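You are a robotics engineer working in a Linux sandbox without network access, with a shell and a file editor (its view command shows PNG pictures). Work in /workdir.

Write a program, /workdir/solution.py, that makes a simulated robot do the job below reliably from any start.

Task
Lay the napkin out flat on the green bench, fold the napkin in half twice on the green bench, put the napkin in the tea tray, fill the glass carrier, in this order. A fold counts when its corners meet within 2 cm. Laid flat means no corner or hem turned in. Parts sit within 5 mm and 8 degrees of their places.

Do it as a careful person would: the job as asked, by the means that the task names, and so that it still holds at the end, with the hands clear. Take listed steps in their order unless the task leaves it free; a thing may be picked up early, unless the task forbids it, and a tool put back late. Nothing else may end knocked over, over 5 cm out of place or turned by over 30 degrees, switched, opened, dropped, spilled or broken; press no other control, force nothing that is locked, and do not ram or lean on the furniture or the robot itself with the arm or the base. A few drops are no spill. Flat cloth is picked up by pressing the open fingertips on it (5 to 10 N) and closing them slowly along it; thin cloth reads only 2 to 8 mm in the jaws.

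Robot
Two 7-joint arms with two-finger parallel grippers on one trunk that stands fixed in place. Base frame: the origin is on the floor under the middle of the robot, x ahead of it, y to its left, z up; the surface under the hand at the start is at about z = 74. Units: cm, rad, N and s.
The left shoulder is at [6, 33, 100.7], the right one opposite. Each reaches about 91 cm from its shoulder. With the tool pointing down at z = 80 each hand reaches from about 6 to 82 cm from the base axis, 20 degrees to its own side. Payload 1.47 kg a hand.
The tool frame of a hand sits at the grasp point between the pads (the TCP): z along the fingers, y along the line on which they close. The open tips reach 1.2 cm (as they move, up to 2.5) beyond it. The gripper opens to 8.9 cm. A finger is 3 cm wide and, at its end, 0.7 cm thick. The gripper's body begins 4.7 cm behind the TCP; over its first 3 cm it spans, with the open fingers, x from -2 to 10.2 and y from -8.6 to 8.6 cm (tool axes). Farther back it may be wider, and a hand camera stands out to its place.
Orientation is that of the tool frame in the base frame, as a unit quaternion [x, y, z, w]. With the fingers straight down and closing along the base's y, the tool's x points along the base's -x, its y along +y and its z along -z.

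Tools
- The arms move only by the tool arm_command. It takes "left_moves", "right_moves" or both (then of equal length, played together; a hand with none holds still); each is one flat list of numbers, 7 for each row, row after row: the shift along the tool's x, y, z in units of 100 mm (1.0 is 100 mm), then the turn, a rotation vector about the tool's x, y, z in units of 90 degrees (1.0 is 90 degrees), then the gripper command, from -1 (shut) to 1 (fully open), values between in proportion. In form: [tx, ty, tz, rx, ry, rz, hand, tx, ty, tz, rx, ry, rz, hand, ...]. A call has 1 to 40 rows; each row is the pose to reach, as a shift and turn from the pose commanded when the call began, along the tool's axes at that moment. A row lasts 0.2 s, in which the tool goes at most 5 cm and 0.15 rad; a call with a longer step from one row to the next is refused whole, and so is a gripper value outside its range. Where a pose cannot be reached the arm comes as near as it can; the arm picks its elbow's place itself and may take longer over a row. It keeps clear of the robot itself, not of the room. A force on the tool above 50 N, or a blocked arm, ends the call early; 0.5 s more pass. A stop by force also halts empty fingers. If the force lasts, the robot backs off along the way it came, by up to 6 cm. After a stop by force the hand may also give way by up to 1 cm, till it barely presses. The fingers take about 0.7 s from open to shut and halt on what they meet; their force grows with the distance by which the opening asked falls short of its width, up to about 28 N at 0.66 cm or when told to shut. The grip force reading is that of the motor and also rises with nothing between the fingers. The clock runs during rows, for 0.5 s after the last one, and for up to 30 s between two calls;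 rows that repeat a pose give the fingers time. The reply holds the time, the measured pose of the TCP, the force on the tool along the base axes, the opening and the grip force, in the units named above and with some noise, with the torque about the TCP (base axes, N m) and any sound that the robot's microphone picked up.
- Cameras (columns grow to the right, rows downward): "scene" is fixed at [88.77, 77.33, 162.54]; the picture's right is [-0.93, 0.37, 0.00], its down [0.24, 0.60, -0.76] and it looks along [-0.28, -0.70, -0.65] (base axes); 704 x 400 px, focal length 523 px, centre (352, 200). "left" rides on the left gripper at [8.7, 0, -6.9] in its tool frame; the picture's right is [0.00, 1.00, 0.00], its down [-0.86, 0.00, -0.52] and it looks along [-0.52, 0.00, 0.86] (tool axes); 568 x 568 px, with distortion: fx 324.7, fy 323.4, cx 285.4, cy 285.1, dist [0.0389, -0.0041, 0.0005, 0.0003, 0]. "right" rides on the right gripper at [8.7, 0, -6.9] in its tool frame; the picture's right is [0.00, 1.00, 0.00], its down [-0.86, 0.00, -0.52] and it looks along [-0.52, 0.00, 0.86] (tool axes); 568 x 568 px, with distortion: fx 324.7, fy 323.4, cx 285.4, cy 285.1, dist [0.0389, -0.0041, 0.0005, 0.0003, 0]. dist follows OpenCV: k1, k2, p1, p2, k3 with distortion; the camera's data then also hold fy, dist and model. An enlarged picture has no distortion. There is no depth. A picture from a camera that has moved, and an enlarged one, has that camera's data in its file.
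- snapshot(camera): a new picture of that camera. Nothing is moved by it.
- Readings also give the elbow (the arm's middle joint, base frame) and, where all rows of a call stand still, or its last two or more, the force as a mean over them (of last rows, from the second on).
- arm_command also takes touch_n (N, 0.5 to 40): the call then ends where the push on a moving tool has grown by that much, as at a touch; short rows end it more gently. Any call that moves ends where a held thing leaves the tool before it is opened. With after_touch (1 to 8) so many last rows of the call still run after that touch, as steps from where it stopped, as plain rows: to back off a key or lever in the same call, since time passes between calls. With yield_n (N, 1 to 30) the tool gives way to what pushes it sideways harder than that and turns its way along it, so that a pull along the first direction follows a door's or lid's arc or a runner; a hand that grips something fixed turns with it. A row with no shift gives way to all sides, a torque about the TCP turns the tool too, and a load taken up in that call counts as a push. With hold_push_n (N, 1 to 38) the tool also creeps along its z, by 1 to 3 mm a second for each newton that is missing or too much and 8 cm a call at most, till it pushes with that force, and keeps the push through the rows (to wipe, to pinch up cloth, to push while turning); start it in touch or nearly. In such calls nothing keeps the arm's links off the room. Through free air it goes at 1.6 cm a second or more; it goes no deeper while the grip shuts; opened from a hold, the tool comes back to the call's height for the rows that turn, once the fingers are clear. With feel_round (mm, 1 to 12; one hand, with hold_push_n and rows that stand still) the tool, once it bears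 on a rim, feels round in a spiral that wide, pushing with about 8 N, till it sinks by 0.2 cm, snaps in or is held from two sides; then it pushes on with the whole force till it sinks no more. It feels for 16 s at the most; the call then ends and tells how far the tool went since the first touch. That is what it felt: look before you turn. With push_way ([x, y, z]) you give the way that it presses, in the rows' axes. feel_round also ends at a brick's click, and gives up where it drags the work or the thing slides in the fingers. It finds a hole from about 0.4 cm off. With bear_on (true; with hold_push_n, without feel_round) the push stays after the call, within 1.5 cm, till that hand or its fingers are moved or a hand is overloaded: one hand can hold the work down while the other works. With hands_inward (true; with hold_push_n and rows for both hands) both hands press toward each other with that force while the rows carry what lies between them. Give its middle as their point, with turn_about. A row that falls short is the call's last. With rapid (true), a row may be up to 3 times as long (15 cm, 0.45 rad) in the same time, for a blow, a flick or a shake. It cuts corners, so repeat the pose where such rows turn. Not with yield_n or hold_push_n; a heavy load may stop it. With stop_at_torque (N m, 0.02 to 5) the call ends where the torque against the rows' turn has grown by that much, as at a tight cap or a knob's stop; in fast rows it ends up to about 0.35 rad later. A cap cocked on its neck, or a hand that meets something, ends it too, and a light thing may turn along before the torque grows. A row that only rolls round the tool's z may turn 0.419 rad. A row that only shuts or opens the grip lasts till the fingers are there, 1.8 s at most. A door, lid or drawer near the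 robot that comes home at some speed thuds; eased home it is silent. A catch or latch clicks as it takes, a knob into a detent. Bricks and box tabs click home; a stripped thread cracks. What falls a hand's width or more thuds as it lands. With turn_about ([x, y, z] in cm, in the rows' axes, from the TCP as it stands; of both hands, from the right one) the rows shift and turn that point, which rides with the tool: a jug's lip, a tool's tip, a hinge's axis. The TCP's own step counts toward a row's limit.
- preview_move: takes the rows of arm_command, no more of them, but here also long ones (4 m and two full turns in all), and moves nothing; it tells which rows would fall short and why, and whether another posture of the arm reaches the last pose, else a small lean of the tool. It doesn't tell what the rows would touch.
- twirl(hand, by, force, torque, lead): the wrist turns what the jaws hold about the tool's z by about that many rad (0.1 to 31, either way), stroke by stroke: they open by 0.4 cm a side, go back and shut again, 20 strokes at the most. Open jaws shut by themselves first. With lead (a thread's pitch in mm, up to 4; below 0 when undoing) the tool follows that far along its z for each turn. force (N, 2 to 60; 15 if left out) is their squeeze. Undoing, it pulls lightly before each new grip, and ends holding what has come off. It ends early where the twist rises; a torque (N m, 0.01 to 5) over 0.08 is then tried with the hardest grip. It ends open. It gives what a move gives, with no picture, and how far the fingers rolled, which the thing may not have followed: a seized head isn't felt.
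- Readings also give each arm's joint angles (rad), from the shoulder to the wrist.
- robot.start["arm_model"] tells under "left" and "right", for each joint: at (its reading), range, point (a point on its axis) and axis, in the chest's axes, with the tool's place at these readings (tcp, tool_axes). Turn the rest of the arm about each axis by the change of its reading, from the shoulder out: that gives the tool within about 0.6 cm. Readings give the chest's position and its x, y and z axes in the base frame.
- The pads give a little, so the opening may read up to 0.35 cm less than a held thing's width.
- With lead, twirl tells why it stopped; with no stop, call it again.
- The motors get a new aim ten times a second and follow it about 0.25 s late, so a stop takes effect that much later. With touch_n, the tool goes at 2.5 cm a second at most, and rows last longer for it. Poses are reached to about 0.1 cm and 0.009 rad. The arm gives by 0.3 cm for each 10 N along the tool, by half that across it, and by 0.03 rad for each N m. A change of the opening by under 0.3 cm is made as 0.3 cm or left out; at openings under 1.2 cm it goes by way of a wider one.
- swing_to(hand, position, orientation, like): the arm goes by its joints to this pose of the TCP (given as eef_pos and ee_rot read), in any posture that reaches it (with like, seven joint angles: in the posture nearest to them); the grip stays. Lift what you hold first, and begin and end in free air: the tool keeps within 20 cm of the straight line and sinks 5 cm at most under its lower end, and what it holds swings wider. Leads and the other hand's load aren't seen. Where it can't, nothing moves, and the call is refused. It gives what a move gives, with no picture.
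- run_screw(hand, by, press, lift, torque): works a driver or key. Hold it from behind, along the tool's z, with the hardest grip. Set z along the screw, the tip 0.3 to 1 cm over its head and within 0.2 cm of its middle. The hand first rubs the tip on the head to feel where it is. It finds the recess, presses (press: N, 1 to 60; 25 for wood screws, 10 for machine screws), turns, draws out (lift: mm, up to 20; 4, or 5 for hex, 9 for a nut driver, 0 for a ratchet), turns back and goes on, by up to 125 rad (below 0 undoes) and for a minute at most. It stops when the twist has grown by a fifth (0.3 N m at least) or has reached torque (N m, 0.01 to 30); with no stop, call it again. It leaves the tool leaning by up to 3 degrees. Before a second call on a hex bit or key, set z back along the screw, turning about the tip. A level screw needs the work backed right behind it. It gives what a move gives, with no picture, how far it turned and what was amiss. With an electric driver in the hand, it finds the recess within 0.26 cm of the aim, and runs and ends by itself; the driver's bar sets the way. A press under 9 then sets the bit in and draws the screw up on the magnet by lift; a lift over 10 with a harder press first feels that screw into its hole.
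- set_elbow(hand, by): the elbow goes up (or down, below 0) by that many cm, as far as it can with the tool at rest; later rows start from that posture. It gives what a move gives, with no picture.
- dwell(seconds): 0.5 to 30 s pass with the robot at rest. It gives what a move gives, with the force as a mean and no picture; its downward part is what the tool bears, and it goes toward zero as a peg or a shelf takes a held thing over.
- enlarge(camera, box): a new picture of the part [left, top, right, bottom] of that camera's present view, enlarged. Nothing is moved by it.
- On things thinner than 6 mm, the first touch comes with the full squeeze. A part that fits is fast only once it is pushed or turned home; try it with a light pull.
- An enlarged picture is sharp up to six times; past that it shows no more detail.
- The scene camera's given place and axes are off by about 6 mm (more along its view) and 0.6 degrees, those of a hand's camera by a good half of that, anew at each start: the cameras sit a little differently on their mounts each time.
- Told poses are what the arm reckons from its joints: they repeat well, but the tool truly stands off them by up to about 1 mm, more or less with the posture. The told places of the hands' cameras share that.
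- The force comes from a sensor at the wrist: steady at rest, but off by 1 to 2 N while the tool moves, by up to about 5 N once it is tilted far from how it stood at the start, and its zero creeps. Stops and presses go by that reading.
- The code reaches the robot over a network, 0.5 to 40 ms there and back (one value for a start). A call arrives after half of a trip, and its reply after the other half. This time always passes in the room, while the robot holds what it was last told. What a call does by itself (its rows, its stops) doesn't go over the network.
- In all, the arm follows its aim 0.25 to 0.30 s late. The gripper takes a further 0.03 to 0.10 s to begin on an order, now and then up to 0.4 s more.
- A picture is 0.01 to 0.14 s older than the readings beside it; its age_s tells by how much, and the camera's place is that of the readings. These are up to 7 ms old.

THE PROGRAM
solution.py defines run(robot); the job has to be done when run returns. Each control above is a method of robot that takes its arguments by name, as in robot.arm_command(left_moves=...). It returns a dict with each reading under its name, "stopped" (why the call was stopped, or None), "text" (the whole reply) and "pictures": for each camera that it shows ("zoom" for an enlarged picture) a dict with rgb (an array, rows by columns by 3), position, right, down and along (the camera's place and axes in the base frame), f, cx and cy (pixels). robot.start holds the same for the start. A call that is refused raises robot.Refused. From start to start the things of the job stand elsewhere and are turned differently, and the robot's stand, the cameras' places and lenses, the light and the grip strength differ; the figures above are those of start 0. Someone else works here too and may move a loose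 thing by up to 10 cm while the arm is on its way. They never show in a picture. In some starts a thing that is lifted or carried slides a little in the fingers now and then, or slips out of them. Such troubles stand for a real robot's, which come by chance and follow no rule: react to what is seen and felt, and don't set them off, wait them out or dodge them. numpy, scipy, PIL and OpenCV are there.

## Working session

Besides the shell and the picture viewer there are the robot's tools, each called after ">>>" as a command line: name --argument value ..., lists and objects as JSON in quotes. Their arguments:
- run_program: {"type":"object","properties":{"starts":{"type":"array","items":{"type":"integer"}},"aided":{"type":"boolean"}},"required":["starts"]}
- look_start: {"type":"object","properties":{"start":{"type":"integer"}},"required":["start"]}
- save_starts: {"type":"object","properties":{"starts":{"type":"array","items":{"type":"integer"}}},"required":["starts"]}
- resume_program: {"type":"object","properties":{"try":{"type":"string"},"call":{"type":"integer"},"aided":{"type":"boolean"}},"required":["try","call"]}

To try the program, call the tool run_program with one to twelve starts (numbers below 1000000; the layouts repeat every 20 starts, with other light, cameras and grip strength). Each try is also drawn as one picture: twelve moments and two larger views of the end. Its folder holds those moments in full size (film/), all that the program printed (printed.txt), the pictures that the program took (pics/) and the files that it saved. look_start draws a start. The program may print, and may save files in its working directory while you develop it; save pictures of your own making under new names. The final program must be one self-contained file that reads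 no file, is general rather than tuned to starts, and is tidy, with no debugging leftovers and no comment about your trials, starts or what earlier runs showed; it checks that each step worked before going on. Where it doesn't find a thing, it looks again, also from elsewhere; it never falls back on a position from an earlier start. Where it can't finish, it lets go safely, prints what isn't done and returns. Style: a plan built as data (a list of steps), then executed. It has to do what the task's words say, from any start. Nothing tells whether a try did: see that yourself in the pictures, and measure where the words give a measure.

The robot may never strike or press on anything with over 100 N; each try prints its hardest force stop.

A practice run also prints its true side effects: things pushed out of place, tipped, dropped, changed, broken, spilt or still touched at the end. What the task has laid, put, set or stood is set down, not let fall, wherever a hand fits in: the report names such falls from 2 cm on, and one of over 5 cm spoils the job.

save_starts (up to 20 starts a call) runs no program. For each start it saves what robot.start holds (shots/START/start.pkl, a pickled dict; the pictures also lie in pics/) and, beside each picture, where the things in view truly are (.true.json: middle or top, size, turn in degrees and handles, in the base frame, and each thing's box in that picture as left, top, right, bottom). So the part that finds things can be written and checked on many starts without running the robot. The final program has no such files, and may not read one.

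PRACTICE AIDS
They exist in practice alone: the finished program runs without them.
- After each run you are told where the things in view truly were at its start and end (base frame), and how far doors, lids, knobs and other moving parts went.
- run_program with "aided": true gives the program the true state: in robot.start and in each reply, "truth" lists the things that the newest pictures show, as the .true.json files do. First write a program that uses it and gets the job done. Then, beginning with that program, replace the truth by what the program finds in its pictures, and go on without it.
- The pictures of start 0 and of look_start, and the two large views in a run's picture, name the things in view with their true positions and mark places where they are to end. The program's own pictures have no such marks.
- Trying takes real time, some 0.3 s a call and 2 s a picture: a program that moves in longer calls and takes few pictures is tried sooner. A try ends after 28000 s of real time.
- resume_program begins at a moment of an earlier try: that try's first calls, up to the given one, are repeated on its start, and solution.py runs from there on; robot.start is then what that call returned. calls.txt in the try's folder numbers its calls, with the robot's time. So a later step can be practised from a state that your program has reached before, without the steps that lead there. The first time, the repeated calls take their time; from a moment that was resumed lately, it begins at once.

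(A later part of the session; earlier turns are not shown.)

```bash
cd /workdir && cat parts/p6_bench.py parts/p7_pinch.py
```

```text
# ---------------------------------------------------------------- what stands where
class Bench:
    """Finds the things on the bench and remembers where they were last seen."""

    def __init__(self, arms):
        self.arms = arms
        self.napkin = self.tray = self.carrier = None
        self.glasses = []           # those that stand on the bench
        self.filled = set()         # the rings of the carrier that hold one
        self.front = 0.0            # x of the bench's front edge
        self.strays = []            # where the last view seemed to show a glass out of place

    def posts(self, without=None):
        """Everything that a hand must keep clear of, as upright cylinders."""
        posts = [(*glass, GLASS_RADIUS, GLASS_RIM) for glass in self.glasses if glass is not without]
        posts += [(*ring, FLOOR_RADIUS, RING_HEIGHT + WIRE) for ring in ring_places(self.carrier)]
        posts += [(*ring_places(self.carrier)[ring], GLASS_RADIUS, GLASS_RIM + SEAT) for ring in self.filled]
        posts.append((*self.carrier[:2], 1.5, HANDLE_TOP - 0.3))
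        corners = square(self.tray[:2], self.tray[2], TRAY_HALF - 0.4)
        for a, b in zip(corners, np.roll(corners, 1, 0)):
            posts += [(*point, 0.55, TRAY_RIM) for point in np.linspace(a, b, 26)[1:-1]]
        return np.array(posts)

    def surface(self, xy):
        """The height of what lies under a place."""
        return TRAY_FLOOR if square_distance(xy, self.tray[:2], self.tray[2], TRAY_HALF) < 0 else BENCH

    def view_pose(self, hand, centre, height, yaw):
        """The pose, if any, that has the camera this high over a place and the fingers beside it."""
        for tilt in (16, 22, 10, 4):
            pose = Pose(0, 0, 0, yaw, *(-tilt * unit(yaw)))
            eye = at_height(centre + 0.01 * height * (tilt - 16) * unit(yaw), BENCH + height)
            pose = Pose(*(eye - pose.axes @ CAMERA), yaw, *pose.lean)
            if within_reach(hand, pose):
                return pose
        return None

    def view(self, hand, centre, height, yaws):
        """Look down on a place, from the first of the yaws that the arm reaches, else from nearer."""
        arms, other = self.arms, HANDS[hand == "left"]
        if not arms.holds(other) and norm(arms.pose(other).xy - centre) < 28:
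            arms.park(other)
        for back, yaw in itertools.product(range(0, 30, 3), yaws):
            pose = self.view_pose(hand, centre - back * unit(bearing(hand, centre)), height, yaw)
            if pose is None or arms.holds(other) and gap_between({hand: pose, other: arms.pose(other)}) < 6:
                continue
            if arms.travel({hand: pose.but(grip=0.0) if arms.holds(hand) else pose}):
                return arms.look(hand)
        raise Failure("no view of the bench could be reached")

    def handy_yaws(self, hand, yaws=(90, 180, 270)):
        return sorted(yaws, key=lambda yaw: abs(yaw - self.arms.pose(hand).yaw))

    def survey(self):
        """Find everything from several sides, and from that the errors of the hands' cameras."""
        scene = View(self.arms.robot.start["pictures"]["scene"])
        middle = np.array([50.0, -15.0])
        cloth = Cloth(Map(scene, middle, 45, BENCH + 2, cell=0.25))
        self.napkin = cloth.centre if cloth.found else middle
        tray, carrier = find_tray(scene, middle, 70), find_carrier(scene, middle, 45)
        tray = self.napkin - (0, 30) if tray is None else tray[:2]
        carrier = self.napkin + (0, 30) if carrier is None else carrier[:2]
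        trace("scene", self.napkin, tray, carrier)  # DBG
        self.arms.aside["right"] = tray[1] - 4
        beside = np.array([(self.front_in(scene, self.napkin) + carrier[0]) / 2, carrier[1]])
        tour = [("left", beside, 36, 45), ("left", carrier, 24, 150), ("left", beside, 36, 260)]
        turns = self.handy_yaws("right", (70, 270))
        tour += [("right", tray, 42, turns[0]), ("right", (tray + self.napkin) / 2, 30, 180),
                 ("right", self.napkin + (0, 6), 45, turns[1])]
        search = [("left", np.array([x, y]), 45, 180) for x, y in ((33, 15), (33, 0), (58, 20), (58, 0))]
        search += [("right", np.array([x, y]), 45, 180) for x, y in ((45, -55), (58, -35), (45, -15))]
        views = []
        for count, (hand, centre, height, yaw) in enumerate(tour + search, 1):
            views.append((hand, self.view(hand, centre, height, [yaw, 180])))
            if count >= len(tour) and self.take_stock(views):
                return
        raise Failure("the tray, the carrier or the glasses were not found")

    def take_stock(self, views):
        """Calibrate the cameras on these views and note what they show. True if nothing is missing."""
        self.arms.mounts = calibrate([(hand, view, landmarks(view, view.place[:2])) for hand, view in views])
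        views = [View(view.picture, self.arms.mounts[hand]) for hand, view in views]
        trays, carriers = ([pose for view in views if (pose := find(view, view.place[:2], 35)) is not None]
                           for find in (find_tray, find_carrier))
        if not trays or not carriers:
            return False
        if any(norm(pose[:2] - poses[0][:2]) > 2 for poses in (trays, carriers) for pose in poses):
            raise Moved("things were moved while they were looked at")
        self.tray = trays[0]
        self.note_carrier(carriers[0])
        seen = np.reshape([glass for view in views for glass in find_glasses(view, view.place[:2], 35)
                           if norm(glass - ring_places(self.carrier)).min() > 4.5], (-1, 2))
        self.glasses = []
        for glass in seen:
            same = seen[norm(seen - glass) < 1]
            if len(same) > 1 and all(norm(glass - known) > 4 for known in self.glasses):
                self.glasses.append(same.mean(0))
        self.front = min(self.front_in(view, view.place[:2]) for view in views)
        trace("stock", self.arms.mounts, "rms %.3f" % calibrate.rms, self.tray, self.carrier, self.glasses, self.front)  # DBG
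        return len(self.glasses) + len(self.filled) >= 4

    def front_in(self, view, near):
        """The least x at which a view shows the green bench."""
        chart = Map(view, near, 40, cell=0.5)
        green = ndimage.binary_opening(bare_bench(chart), iterations=2)
        return chart.grid[largest_patch(green, green)][:, 0].min(initial=near[0])

    def note_carrier(self, pose):
        """Note the carrier's pose, with its rings numbered as before. Returns whether it has stayed put."""
        old = pose if self.carrier is None else self.carrier
        self.carrier = np.array([*pose[:2], old[2] + wrap(pose[2] - old[2], 90)])
        return norm(ring_places(self.carrier) - ring_places(old)).max() < 2

    def shows_stray_glass(self, view):
        """Follow the tray and the carrier in a view. Returns whether it seems to show a glass in a new place."""
        near = view.place[:2]
        tray, carrier = find_tray(view, near), find_carrier(view, near, 35)
        if tray is not None and norm(tray[:2] - self.tray[:2]) > 0.6:
            trace("   tray now", tray, self.tray)  # DBG
            self.tray = tray
        if carrier is not None and 1.5 < norm(carrier[:2] - self.carrier[:2]) < 15:
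            trace("   carrier now", carrier, self.carrier)  # DBG
            self.note_carrier(carrier)
        known, before = np.vstack([*self.glasses, ring_places(self.carrier)]), self.strays
        # Seen aslant, the foot of a glass can pass for its mouth.
        self.strays = [glass for glass in find_glasses(view, near, 35)
                       if 1.5 + 0.2 * norm(glass - near) < norm(glass - known).min() < 12]
        if self.strays: trace("   strays", self.strays, near)  # DBG
        if any(norm(glass - other) < 1.5 for glass in self.strays for other in before):
            raise Moved("a glass has been moved")
        return bool(self.strays)

    def see_napkin(self, hand="right", whole=True, height=45.0, z=BENCH + 0.2):
        """The napkin as seen from above, whole if it can be."""
        best = None
        for attempt, shift in enumerate([(0, 0), (0, 0), (8, 0), (-8, 0), (0, -20), (0, 20)]):
            order = np.roll(self.handy_yaws(hand), -attempt)
            view = self.view(hand, self.napkin + shift, height + 3 * min(attempt, 2), order)
            if self.shows_stray_glass(view) and attempt == 0:
                continue
            cloth = Cloth(Map(view, view.place[:2], 40, z, cell=0.2))
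            if cloth.found:
                self.napkin = (cloth.outline.min(0) + cloth.outline.max(0)) / 2
                cloth = Cloth(Map(view, self.napkin, 28, z), self.front + 1.5)
                trace_cloth(cloth)  # DBG
                if cloth.found and (cloth.whole or not whole):
                    return cloth
                if cloth.found and best is not None:
                    return max(best, cloth, key=lambda seen: seen.area)
                best = cloth if cloth.found else None
        raise Failure("the napkin was not found")

    def see_both_ways(self, height=42.0, z=BENCH + 0.2):
        """The napkin from above with the hand turned two opposite ways, so that the camera's errors cancel."""
        views = [self.view("right", self.napkin, height, [yaw]) for yaw in self.handy_yaws("right", (90, 270))]
        cloths = [Cloth(Map(view, self.napkin, 26, z), self.front + 1.5) for view in views]
        if not all(cloth.found for cloth in cloths):
            raise Failure("the napkin is no longer where it lay")
        for cloth in cloths: trace_cloth(cloth, "both")  # DBG
        return cloths

    def free_spot(self):
        """The centre and turn at which the flat napkin has most room and is well in reach."""
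        posts = self.posts()
        nearest = max(32.0, self.front + 3.0) + NAPKIN / 2
        margins = posts[:, 2] + 0.8 * (posts[:, 3] > TRAY_RIM)

        def merit(spot):
            room = (square_distance(posts[:, :2], spot[:2], spot[2], NAPKIN / 2) - margins).min()
            return min(room, 2 + 0.2 * (room - 2)) - 0.1 * (spot[0] - nearest) - 0.04 * abs(spot[2])

        spots = itertools.product(nearest + np.arange(0, 4, 1.5),
                                  np.arange(self.tray[1] + 24, self.tray[1] + 48, 0.25), range(-10, 11, 2))
        spot = max(map(np.array, spots), key=merit)
        return spot[:2], spot[2]


# ---------------------------------------------------------------- pinching cloth
PINCH = 3.2                         # opening of the jaws for a pinch at a corner: a wider pleat turns the hem in
SPREAD = 0.6                        # the jaws open this much wider to draw the pleat flat again
ALONG, INSIDE = 2.2, 1.6            # the middle of that pinch: along one hem, and in from it
LEANS = sorted(range(-42, 43, 7), key=abs)


@dataclass(eq=False)
class Hold:
    """How a hand takes the napkin: its pose with the open fingertips on the cloth."""
    pose: Pose
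    cost: float = 0.0
    tip: Tip = None
    way: float = None       # heading of the finger that moves; None if both close on the middle

    def outward(self, pose):
        """The way in which the moving finger opens when the hand is at a pose."""
        return np.zeros(2) if self.way is None else unit(self.way + pose.yaw - self.pose.yaw)

    def with_jaws(self, pose, grip):
        """A pose with the jaws opened or shut."""
        return pose.but(xy=pose.xy + self.outward(pose) * (grip - pose.grip) / 2, grip=grip)

    def carried_to(self, pose):
        """The hold after the shut hand has carried it to a pose."""
        turn, pose = pose.yaw - self.pose.yaw, self.with_jaws(pose, self.pose.grip)
        tip = replace(self.tip, xy=pose.tip[:2] + turned(self.tip.xy - self.pose.tip[:2], turn),
                      hems=tuple(hem + turn for hem in self.tip.hems))
        return Hold(pose, 0.0, tip, self.way + turn)


class Fingers:
    """Pinches pleats in the napkin, and lets them go again."""

    def __init__(self, arms, bench):
        self.arms, self.bench = arms, bench

    def pressing(self, hand, xy, yaw, grip, leans=LEANS, play=2.0):
        """The most upright hold, if any, with both fingertips on the bench or in the tray and room for the hand."""
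        posts, holds, tray = self.bench.posts(), [], self.bench.tray
        fingers = xy + np.linspace(-0.5, 0.5, 5)[:, None] * (grip + 1.4) * unit(yaw + 90)
        outside = square_distance(fingers, tray[:2], tray[2], TRAY_HALF)
        if outside.min() < 0 and outside.max() > -1:
            return None
        yaw = bearing(hand, xy) + (yaw - bearing(hand, xy)) % 360
        for lean in leans:
            pose = Pose(0, 0, 0, yaw, *(lean * unit(yaw)), grip).over(0, self.bench.surface(xy)).tip_at(xy)
            ends = [pose.but(xy=pose.xy + side * play * unit(yaw + 90)) for side in (1, -1)]
            if len(holds) < 3 and all(within_reach(hand, end) for end in ends + [pose.over(6)]):
                room = clearance(pose, posts)
                holds.append(Hold(pose, abs(lean) / 20 + 2 * max(0.0, 1.0 - room) if room > 0.25 else np.inf))
        best = min(holds, key=lambda hold: hold.cost, default=None)
        return best if best and np.isfinite(best.cost) else None

    def options(self, hand, tip):
        """The ways for a hand to pinch a tip, with the jaws closing along one of its hems."""
        holds, wider = [], 0.0 if tip.is_corner or tip.missing is not None else 1.3
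        for side, turn in itertools.product((0, 1), (90, 270)):
            hem = tip.hems[side]
            xy = tip.xy + (ALONG + EXP["inset"] + 0.8 * wider) * unit(hem) + INSIDE * unit(hem + 90 - 180 * side)
            hold = self.pressing(hand, xy, hem + 180 + turn, PINCH + wider)
            if hold:
                cost = hold.cost + abs(hold.pose.yaw - 150) / 400 + 2 * tip.cramped[side]
                holds.append(Hold(hold.pose, cost, tip, hem + 180))
        return holds

    def aim(self, hand, hold):
        """The hold corrected by a close look, or None if the cloth is no longer there."""
        cloth = Cloth(Map(self.arms.look(hand), hold.tip.xy, 12, BENCH + 0.2, cell=0.06))
        trace_cloth(cloth, "aim", [hold.tip.xy, hold.pose.tip[:2]])  # DBG
        if not cloth.found:
            return None
        tips = [tip for tip in cloth.tips() if tip.is_corner
                and norm(tip.xy - hold.tip.xy) < (2.5 if tip.match > 0.9 else 1.2)]
        places = np.array([tip.xy for tip in tips]) if tips else cloth.outline
        shift = places[norm(places - hold.tip.xy).argmin()] - hold.tip.xy
        trace("   aim", hand, shift, [round(t.match, 2) for t in tips])  # DBG
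        if norm(shift) > 2.5:
            return None
        if not tips:        # an edge that stands off the bench shows aside
            shift = shift * (0.0 if hold.tip.is_corner else 0.5)
        aimed = replace(hold, tip=replace(hold.tip, xy=hold.tip.xy + shift),
                        pose=hold.pose.but(xy=hold.pose.xy + shift))
        return aimed if clearance(aimed.pose, self.bench.posts()) > 0.15 else hold

    def approach(self, holds):
        """Bring the hands over their holds."""
        return self.arms.travel({hand: hold.pose.over(5.5) for hand, hold in holds.items()})

    def pinch(self, holds, push=7.0):
        """Press the fingertips on the cloth, close them and lift a little. Returns the holds that took."""
        arms = self.arms
        if not arms.move({hand: hold.pose.raised(1.4) for hand, hold in holds.items()},
                         {**{hand: hold.pose.raised(0.05) for hand, hold in holds.items()}, "step": 0.5}):
            down = {hand: arms.pose(hand) for hand in holds}
            shut = {hand: holds[hand].with_jaws(pose, 0.0) for hand, pose in down.items()}
            arms.move({**down, "rows": 3}, {**shut, "rows": 4}, hold_push_n=push)
        arms.move({hand: arms.pose(hand).raised(2.5) for hand in holds}, step=1.5)
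        trace("   lifted", [arms.width(h) for h in holds])  # DBG
        return self.still_held(holds)

    def still_held(self, holds):
        return {hand: hold for hand, hold in holds.items() if self.arms.holds(hand)}

    def iron(self, holds, pull=0.0):
        """Press the pleats on the bench and open the fingers on them, which draws them flat; then pull."""
        arms = self.arms
        arms.move({hand: arms.pose(hand).over(0.1, self.bench.surface(arms.pose(hand).tip[:2])) for hand in holds},
                  step=0.8)
        down = {hand: arms.pose(hand) for hand in holds}
        spread = {hand: hold.with_jaws(down[hand], hold.pose.grip + SPREAD).but(z=down[hand].z - 0.25)
                  for hand, hold in holds.items()}
        pulled = {hand: pose.but(xy=pose.xy + pull * holds[hand].outward(pose)) for hand, pose in spread.items()}
        arms.move({**down, "rows": 2}, {**spread, "rows": 4}, {**pulled, "step": 0.9}, hold_push_n=4)
        trace("   ironed", [(arms.pose(h).z, arms.force(h)) for h in holds])  # DBG
        arms.move({hand: arms.pose(hand).over(5) for hand in holds}, step=2.0)

    def stroke(self, strokes, push=4.0):
        """Press shut fingers on the cloth and slide it, each hand from one place to another."""
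        poses = {}
        for hand, (start, end) in strokes.items():
            holds = [self.pressing(hand, start, yaw, 0.0) for yaw in range(0, 360, 30)]
            holds = [hold for hold in holds if hold and clearance(hold.pose.tip_at(end), self.bench.posts()) > 0.25]
            if holds:
                poses[hand] = min(holds, key=lambda hold: hold.cost + abs(hold.pose.yaw - 150) / 100).pose
        trace("   stroke", {h: (strokes[h][1] - strokes[h][0], p.numbers[3:6]) for h, p in poses.items()})  # DBG
        arms = self.arms
        if poses and arms.travel({hand: pose.over(4) for hand, pose in poses.items()}):
            if not arms.move({hand: pose.raised(1.4) for hand, pose in poses.items()},
                             {**{hand: pose.raised(0.05) for hand, pose in poses.items()}, "step": 0.5}):
                down = {hand: arms.pose(hand) for hand in poses}
                arms.move({**down, "rows": 3}, {**{hand: pose.tip_at(strokes[hand][1]) for hand, pose in down.items()},
                                                "step": 0.8}, hold_push_n=push)
                trace("   stroked", [arms.force(h) for h in poses])  # DBG
            arms.move({hand: arms.pose(hand).raised(3) for hand in poses}, step=1.5)

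    def give_up(self):
        """Lower whatever cloth is still held as far as there is room, and let it go."""
        arms, low = self.arms, {}
        for hand in filter(arms.holds, HANDS):
            pose, posts = arms.pose(hand), self.bench.posts()
            low[hand] = next((pose.over(height) for height in (1, 3, 6, 10, 15)
                              if clearance(pose.over(height).but(grip=3), posts) > 1), pose)
        if low:
            arms.move(low, step=3.0)
            arms.move({**{hand: arms.pose(hand).but(grip=3.0) for hand in low}, "rows": 2})
```

```bash
cd /workdir && cat parts/p8_napkin.py
```

```text
# ---------------------------------------------------------------- laying the napkin out
BACK = 0.7          # a hand lands this far inward, so that the cloth outside its fingers is not turned under


@dataclass
class Lay:
    """A way to lay the napkin down: the holds, the heading of the drag and the hands' yaws in it."""
    holds: dict
    cost: float
    by_hem: bool = False    # whether the holds are the two ends of one hem
    way: float = None
    yaws: dict = None


def are_neighbours(a, b):
    """Whether two tips look like the two ends of one hem."""
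    return (a.missing is not None and b.missing is not None
            or a.is_corner and b.is_corner and sum(a.stripes + b.stripes) % 2 == 1
            and 20 < norm(a.xy - b.xy) < NAPKIN + 2.5)


def shared_hem(tip, other):
    """Which hem of a corner leads to its neighbour: by the stripes, or else by the way that it points."""
    if tip.missing is None and sum(tip.stripes) == 1:
        return tip.stripes.index(sum(other.stripes) // 2)
    return min((0, 1), key=lambda side: abs(wrap(heading(other.xy - tip.xy) - tip.hems[side])))


class Spreader:
    """Lifts the napkin by the best corners in sight and drags it down onto the bench, till it lies flat."""

    def __init__(self, arms, bench):
        self.arms, self.bench, self.fingers = arms, bench, Fingers(arms, bench)
        self.held = {}              # the holds that hands still have
        self.failed = []            # where a pinch came to nothing
        self.used = []              # where the hands let go after the last lay by a hem
        self.repeats = 0            # how often in a row that hem was used
        self.flings = 0             # how often the napkin was laid down since it was last let go
        self.centre, self.turn = None, 0.0

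    def lay_flat(self):
        self.held, smoothed = {}, False
        for attempt in range(EXP["tries"]):
            free = "left" if "right" in self.held else "right"
            cloth = self.bench.see_napkin(free, whole=not self.held)
            self.centre, self.turn = self.bench.free_spot()
            dump_state(self, cloth)  # DBG
            if smoothed and cloth.stray() < (0.9 if attempt < 10 else 1.1):
                return cloth
            if DBG["t"] > EXP["until"]: break  # DBG
            smoothed = not smoothed and not self.held and cloth.area > 0.88 * NAPKIN ** 2
            if smoothed:
                self.square_up(cloth)
                continue
            lay = self.choose(cloth)
            if self.held and self.flings < EXP["flings"] and not (lay and lay.by_hem):
                self.lay_by_one()
            elif lay and self.flings < 7 and all(lay.holds.get(hand) is self.held[hand] for hand in self.held):
                self.take_and_lay(lay)
            elif self.held:
                self.let_go(self.held)
            else:
                raise Failure("no part of the napkin is in reach")
        raise Failure("the napkin did not come to lie flat")

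    def let_go(self, hands, pull=0.0):
        self.fingers.iron({hand: self.held.pop(hand) for hand in list(hands)}, pull)
        self.flings *= bool(self.held)

    def note_holds(self):
        self.held = {hand: hold.carried_to(self.arms.pose(hand))
                     for hand, hold in self.fingers.still_held(self.held).items()}

    def take_and_lay(self, lay):
        new = {hand: hold for hand, hold in lay.holds.items() if hand not in self.held}
        self.repeats = self.repeats + 1 if self.is_used(lay.holds) else 1
        reached = self.fingers.approach(new)
        aimed = {hand: self.fingers.aim(hand, hold) if reached else None for hand, hold in new.items()}
        if None not in aimed.values():
            self.held.update(self.fingers.pinch(aimed))
        self.note_holds()
        self.failed += [hold.pose.xy for hand, hold in new.items() if hand not in self.held
                        and (aimed[hand] is None or None not in aimed.values())]
        if len(self.held) == len(lay.holds):
            self.failed, self.used = [], []
            if len(lay.holds) == 1 or not self.lay_by_two(replace(lay, holds=self.held)) and self.held:
                self.lay_by_one()
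            self.bench.napkin = self.centre

    def square_up(self, cloth):
        """Press on the corners, two at a time, and draw them out to those of a square."""
        tips = cloth.corners()
        corners = np.array([tip.xy for tip in tips])
        centre = corners.mean(0)
        turn = wrap(heading(corners - centre) - (135, 225, 315, 45)).mean()
        ahead = np.clip((self.centre - centre) @ unit(turn), -5, 5)
        goals = square(centre + ahead * unit(turn), turn, NAPKIN / 2 + 0.3)
        inward = square(0, turn, -1) * [[1.1 if tip.missing < 0.9 else 2.4] for tip in tips]
        for ends, way in [((0, 1), turn + 180), ((3, 2), turn)][::-1 if ahead > 0 else 1]:
            self.fingers.stroke({hand: (corners[end] + inward[end], goals[end] + inward[end] + 0.2 * unit(way))
                                 for hand, end in zip(HANDS, ends)})
            corners, ahead = corners + ahead * unit(turn), 0.0

    def is_used(self, holds):
        return all(any(norm(hold.tip.xy - place) < 9 for place in self.used) for hold in holds.values())

    def pairs(self, cloth):
        """Pairs of tips to lift the napkin by, each with a price; a tip and None for one hand."""
        own = [hold.tip for hold in self.held.values()]
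        tips = own + [tip for tip in cloth.tips() if all(norm(tip.xy - other.xy) > 9 for other in own)]
        if cloth.area > 0.72 * NAPKIN ** 2:
            corners = [next((tip for tip in own if norm(tip.xy - corner.xy) < 7), corner)
                       for corner in cloth.corners()]
            for a, b in zip(corners, np.roll(corners, 1)):
                alike = a.is_corner and b.is_corner and sum(a.stripes + b.stripes) % 2 == 0
                doubts = [-1.0 if 0.7 < (tip.missing or 0.0) < 1.6 else tip.doubt for tip in (a, b)]
                if are_neighbours(a, b):
                    yield sum(doubts) + 2 * alike + max(0.0, 32 - norm(a.xy - b.xy)) / 2, a, b
        for a, b in itertools.product([tip for tip in tips if tip.is_corner or tip in own], tips + cloth.edges()):
            apart = norm(a.xy - b.xy)
            if are_neighbours(a, b):
                yield 2 + a.doubt + b.doubt + max(0.0, 32 - apart) / 3, a, b
            elif 25 < apart < 48:
                yield 16 + a.doubt + b.doubt / 2 + max(0.0, 36 - apart) / 3 + b.opening / 30, a, b
        for tip in [] if own else tips + cloth.edges():
            yield 30 + (tip.doubt if tip.is_corner else 20 - norm(tip.xy - cloth.centre) / 3), tip, None

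    def choose(self, cloth):
        """The cheapest lay that the arms can do, or None."""
        best = Lay({}, np.inf)
        for price, a, b in sorted(self.pairs(cloth), key=lambda pair: pair[0]):
            for ends in ((a, b), (b, a)):
                tips = {hand: tip for hand, tip in zip(HANDS, ends) if tip is not None}
                kept = {hand: hold for hand, hold in self.held.items() if tips[hand] is hold.tip}
                cost = price + 4 * ("right" not in tips) + 5 * (len(kept) < len(self.held))
                if b is not None:
                    swing = abs(wrap(heading(ends[0].xy - ends[1].xy) - 90))
                    cost += swing / 60 if swing < 150 else np.inf
                if cost >= best.cost:
                    continue
                options = [[kept[hand]] if hand in kept else self.fingers.options(hand, tip)
                           for hand, tip in tips.items()]
                lays = [self.priced(dict(zip(tips, holds)), cost, cloth) for holds in itertools.product(*options)]
                for lay in sorted(lays, key=lambda lay: lay.cost):
                    if lay.cost < best.cost and (b is None or self.path(lay)):
                        best = lay
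        if best.holds: trace("holds", best.cost, best.way, "hem" if best.by_hem else "any", {h: (k.tip.xy, round(k.tip.match, 2), k.tip.stripes, k.pose.numbers[3:6].round(), round(k.way)) for h, k in best.holds.items()}, best.yaws)  # DBG
        return best if best.holds else None

    def priced(self, holds, cost, cloth):
        """The lay that goes with some holds. Jaws that close across the hem would crease all of it."""
        cost += sum(hold.cost + sum(3 for place in self.failed if norm(hold.pose.xy - place) < 2)
                    for hold in holds.values()) + 1.5 * self.repeats * self.is_used(holds)
        if len(holds) == 1:
            return Lay(holds, cost)
        left, right = (holds[hand].tip for hand in HANDS)
        across, by_hem = 90 + wrap(heading(left.xy - right.xy) - 90), are_neighbours(left, right)
        inward = (cloth.centre - left.xy) @ unit(across - 90) > 0
        if by_hem and shared_hem(left, right) != shared_hem(right, left):
            inward = shared_hem(left, right) == 0
        way, yaws = self.turn + 180 * inward, {}
        for hand, tip, other, side in zip(HANDS, (left, right), (right, left), (1, -1)):
            turn = self.turn + 90 - across
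            if by_hem:      # the corner's own hem turns into the line between the hands
                turn += wrap(heading(other.xy - tip.xy) - tip.hems[shared_hem(tip, other)])
            wanted = holds[hand].pose.yaw + turn
            limits = bearing(hand, self.centre + 13 * side * unit(self.turn + 90)) + np.array([42, 318])
            yaws[hand] = float(np.clip(wanted, *limits))
            cost += (abs(wanted - yaws[hand]) + abs(wrap(yaws[hand] - self.turn, 180))) / 30 + abs(turn) / 300
        return Lay(holds, cost, by_hem, way, yaws)

    def path(self, lay, span=None):
        """The stops that lift the napkin by two holds and those that lay it down; None if there is no way."""
        holds, way, line = lay.holds, lay.way, self.turn + 90
        shut = {hand: hold.with_jaws(hold.pose, 0.0) for hand, hold in holds.items()}
        left, right = (shut[hand].tip[:2] for hand in HANDS)
        span = span or float(np.clip(norm(left - right) - 1.0, 20.0, 28.0))
        outside = np.array([turned(holds[hand].tip.xy - shut[hand].tip[:2], lay.yaws[hand] - shut[hand].yaw)
                            for hand in HANDS]) * lay.by_hem
        ahead, aside = np.clip(outside @ unit(way), 1.5, 4.0), -outside.mean(0) @ unit(line)
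        length = 30.0 - ahead.mean() if lay.by_hem else 30.0
        offsets = {hand: side * span / 2 * unit(line) + (ahead.mean() - gap) * unit(way)
                   for hand, side, gap in zip(HANDS, (1, -1), ahead)}

        def poses(middle, height, turn=0.0, yaws=lay.yaws):
            return {hand: tips_pose(hand, middle + turned(offset, turn), height, yaws[hand])
                    for hand, offset in offsets.items()}

        for shift in sorted(np.arange(-3, 5, 0.5), key=abs):
            end = self.centre + (NAPKIN / 2 - ahead.mean()) * unit(way) + (aside - shift) * unit(line)
            landing = {hand: self.landing(hand, holds[hand], end + offsets[hand], lay.yaws[hand]) for hand in holds}
            if None not in landing.values():
                break
        else:
            return None
        run = next((run for run in range(40, 26, -1) if (end - run * unit(way))[0] > 24 and all(
            within_reach(*entry) for entry in poses(end - run * unit(way), length + 3).items())), None)
        if run is None:
            return None
        rise = [{hand: leant_to_reach(hand, pose.over(12)) for hand, pose in shut.items()}]
        for share in (0.33, 0.66, 1):
            rise.append(poses(between((left + right) / 2, self.centre + aside * unit(line), share),
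                              min(length + 5, between(18, 1.6 * length, share)),
                              (1 - share) * wrap(heading(left - right) - line),
                              {hand: between(shut[hand].yaw, lay.yaws[hand], share) for hand in holds}))
        # The hanging napkin is swung outward and drawn back fast, so that its lower hem lands trailing.
        swing = ((run, length + 3, max(2, round((run - 14) / 8.5))), (run - 11, length + 2, 1),
                 (0.6 * run - 1, length - 9, 1), (0.2 * run + 5, 12, 1))
        down = [{**poses(end - rest * unit(way), height), "rows": rows, "step": 14.8}
                for rest, height, rows in swing]
        landed = {hand: pose.over(0.6).but(xy=pose.xy - BACK * holds[hand].outward(pose))
                  for hand, pose in landing.items()}
        down += [{**{hand: pose.over(4) for hand, pose in landing.items()}, "step": 2.5}, {**landed, "step": 1.2}]
        opened = {hand: hold.pose for hand, hold in holds.items()}
        coming = [{**opened, hand: leant_to_reach(hand, opened[hand].over(height))}
                  for hand in HANDS for height in (6, 18) if holds[HANDS[hand == "left"]] in self.held.values()
                  and hand not in self.held]
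        if min(gap_between(stop) for stop in [opened, shut, *coming, *rise, down[0], landed]) < 2.0:
            return None
        self.run = run  # DBG
        return rise, down

    def landing(self, hand, hold, xy, yaw):
        """The pose, if any, in which a shut hand can press its pleat on the bench at xy and open."""
        opened = hold.with_jaws(Pose(*xy, 0, yaw, grip=0.0), hold.pose.grip + SPREAD)
        room = self.fingers.pressing(hand, opened.xy, yaw, opened.grip)
        fits = room and abs(room.pose.yaw - yaw) < 1 and self.bench.surface(xy) == BENCH
        return hold.with_jaws(room.pose, 0.0) if fits else None

    def lay_by_two(self, lay):
        """Let the napkin hang from both hands, draw it taut and drag it down. False if that went wrong."""
        arms, line = self.arms, unit(self.turn + 90)
        path = self.path(lay)
        done = path is not None and not arms.move(*path[0]) and all(map(arms.holds, HANDS))
        if done:
            arms.move({hand: arms.pose(hand).but(xy=arms.pose(hand).xy + 7 * side * line)
                       for hand, side in zip(HANDS, (1, -1))}, step=1.0, touch_n=2.5)
            taut = (arms.pose("left").tip - arms.pose("right").tip)[:2] @ line
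            trace("   taut", taut, "run", self.run, [arms.width(h) for h in HANDS])  # DBG
            trace_truth("   hung")  # DBG
            rise, down = self.path(lay, float(np.clip(taut - 0.8, 20.0, 31.0))) or path
            done = not arms.move(rise[-1], *down, fast=True) and all(map(arms.holds, HANDS))
            trace_truth("   laid %s" % [arms.pose(h).tip[:2].round(1) for h in HANDS])  # DBG
        self.note_holds()
        if done and lay.by_hem:
            self.used = [hold.tip.xy for hold in self.held.values()]
            self.let_go(HANDS, BACK + 0.8)
        elif done:
            best = max(HANDS, key=lambda hand: self.held[hand].tip.match)
            self.flings += 2
            self.let_go([hand for hand in HANDS if hand != best or not self.held[best].tip.is_corner])
        elif len(self.held) == 2:
            self.fingers.give_up()
            self.held = {}
        return done

    def lay_by_one(self):
        """Let the napkin hang from one hand and drag it down slantwise, for the other hand to take."""
        (hand, hold), = self.held.items()
        arms, side = self.arms, SIDE[hand]
        other, length = HANDS[hand == "left"], 43.5
        way = self.turn + 180 - side * (28 if hand == "right" else 12)
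        end = self.centre + 13.5 * unit(self.turn + 180) + side * (11 if hand == "right" else 6) * unit(self.turn + 90)
        yaw = hold.pose.yaw + wrap(way - hold.tip.outward + (0, 70, -70)[self.flings % 3])
        yaw = np.clip(yaw, *(bearing(hand, end) + np.array([50, 310])))
        self.flings += 1
        run = next((run for run in range(54, 30, -1)
                    if within_reach(hand, tips_pose(hand, end - run * unit(way), length + 1.5, yaw))), 30)
        arms.park(other)
        start = arms.pose(hand)
        stopped = arms.move({hand: leant_to_reach(hand, start.but(z=start.z + 12))},
                            {hand: tips_pose(hand, self.centre, length + 4, yaw)}, step=7.0, fast=True)
        down = [{hand: tips_pose(hand, end - rest * unit(way), height, yaw), "step": step} for rest, height, step
                in ((run, length + 1.5, 11), (run / 2 + 2, length / 2 + 3, 11), (6, 6, 11), (0, 4, 2.5))]
        stopped = stopped or arms.move(*down, fast=True)
        trace_truth("   kite %s run %d" % (self.flings, run))  # DBG
        self.note_holds()
        if stopped:
            self.fingers.give_up()
            self.held = {}
```

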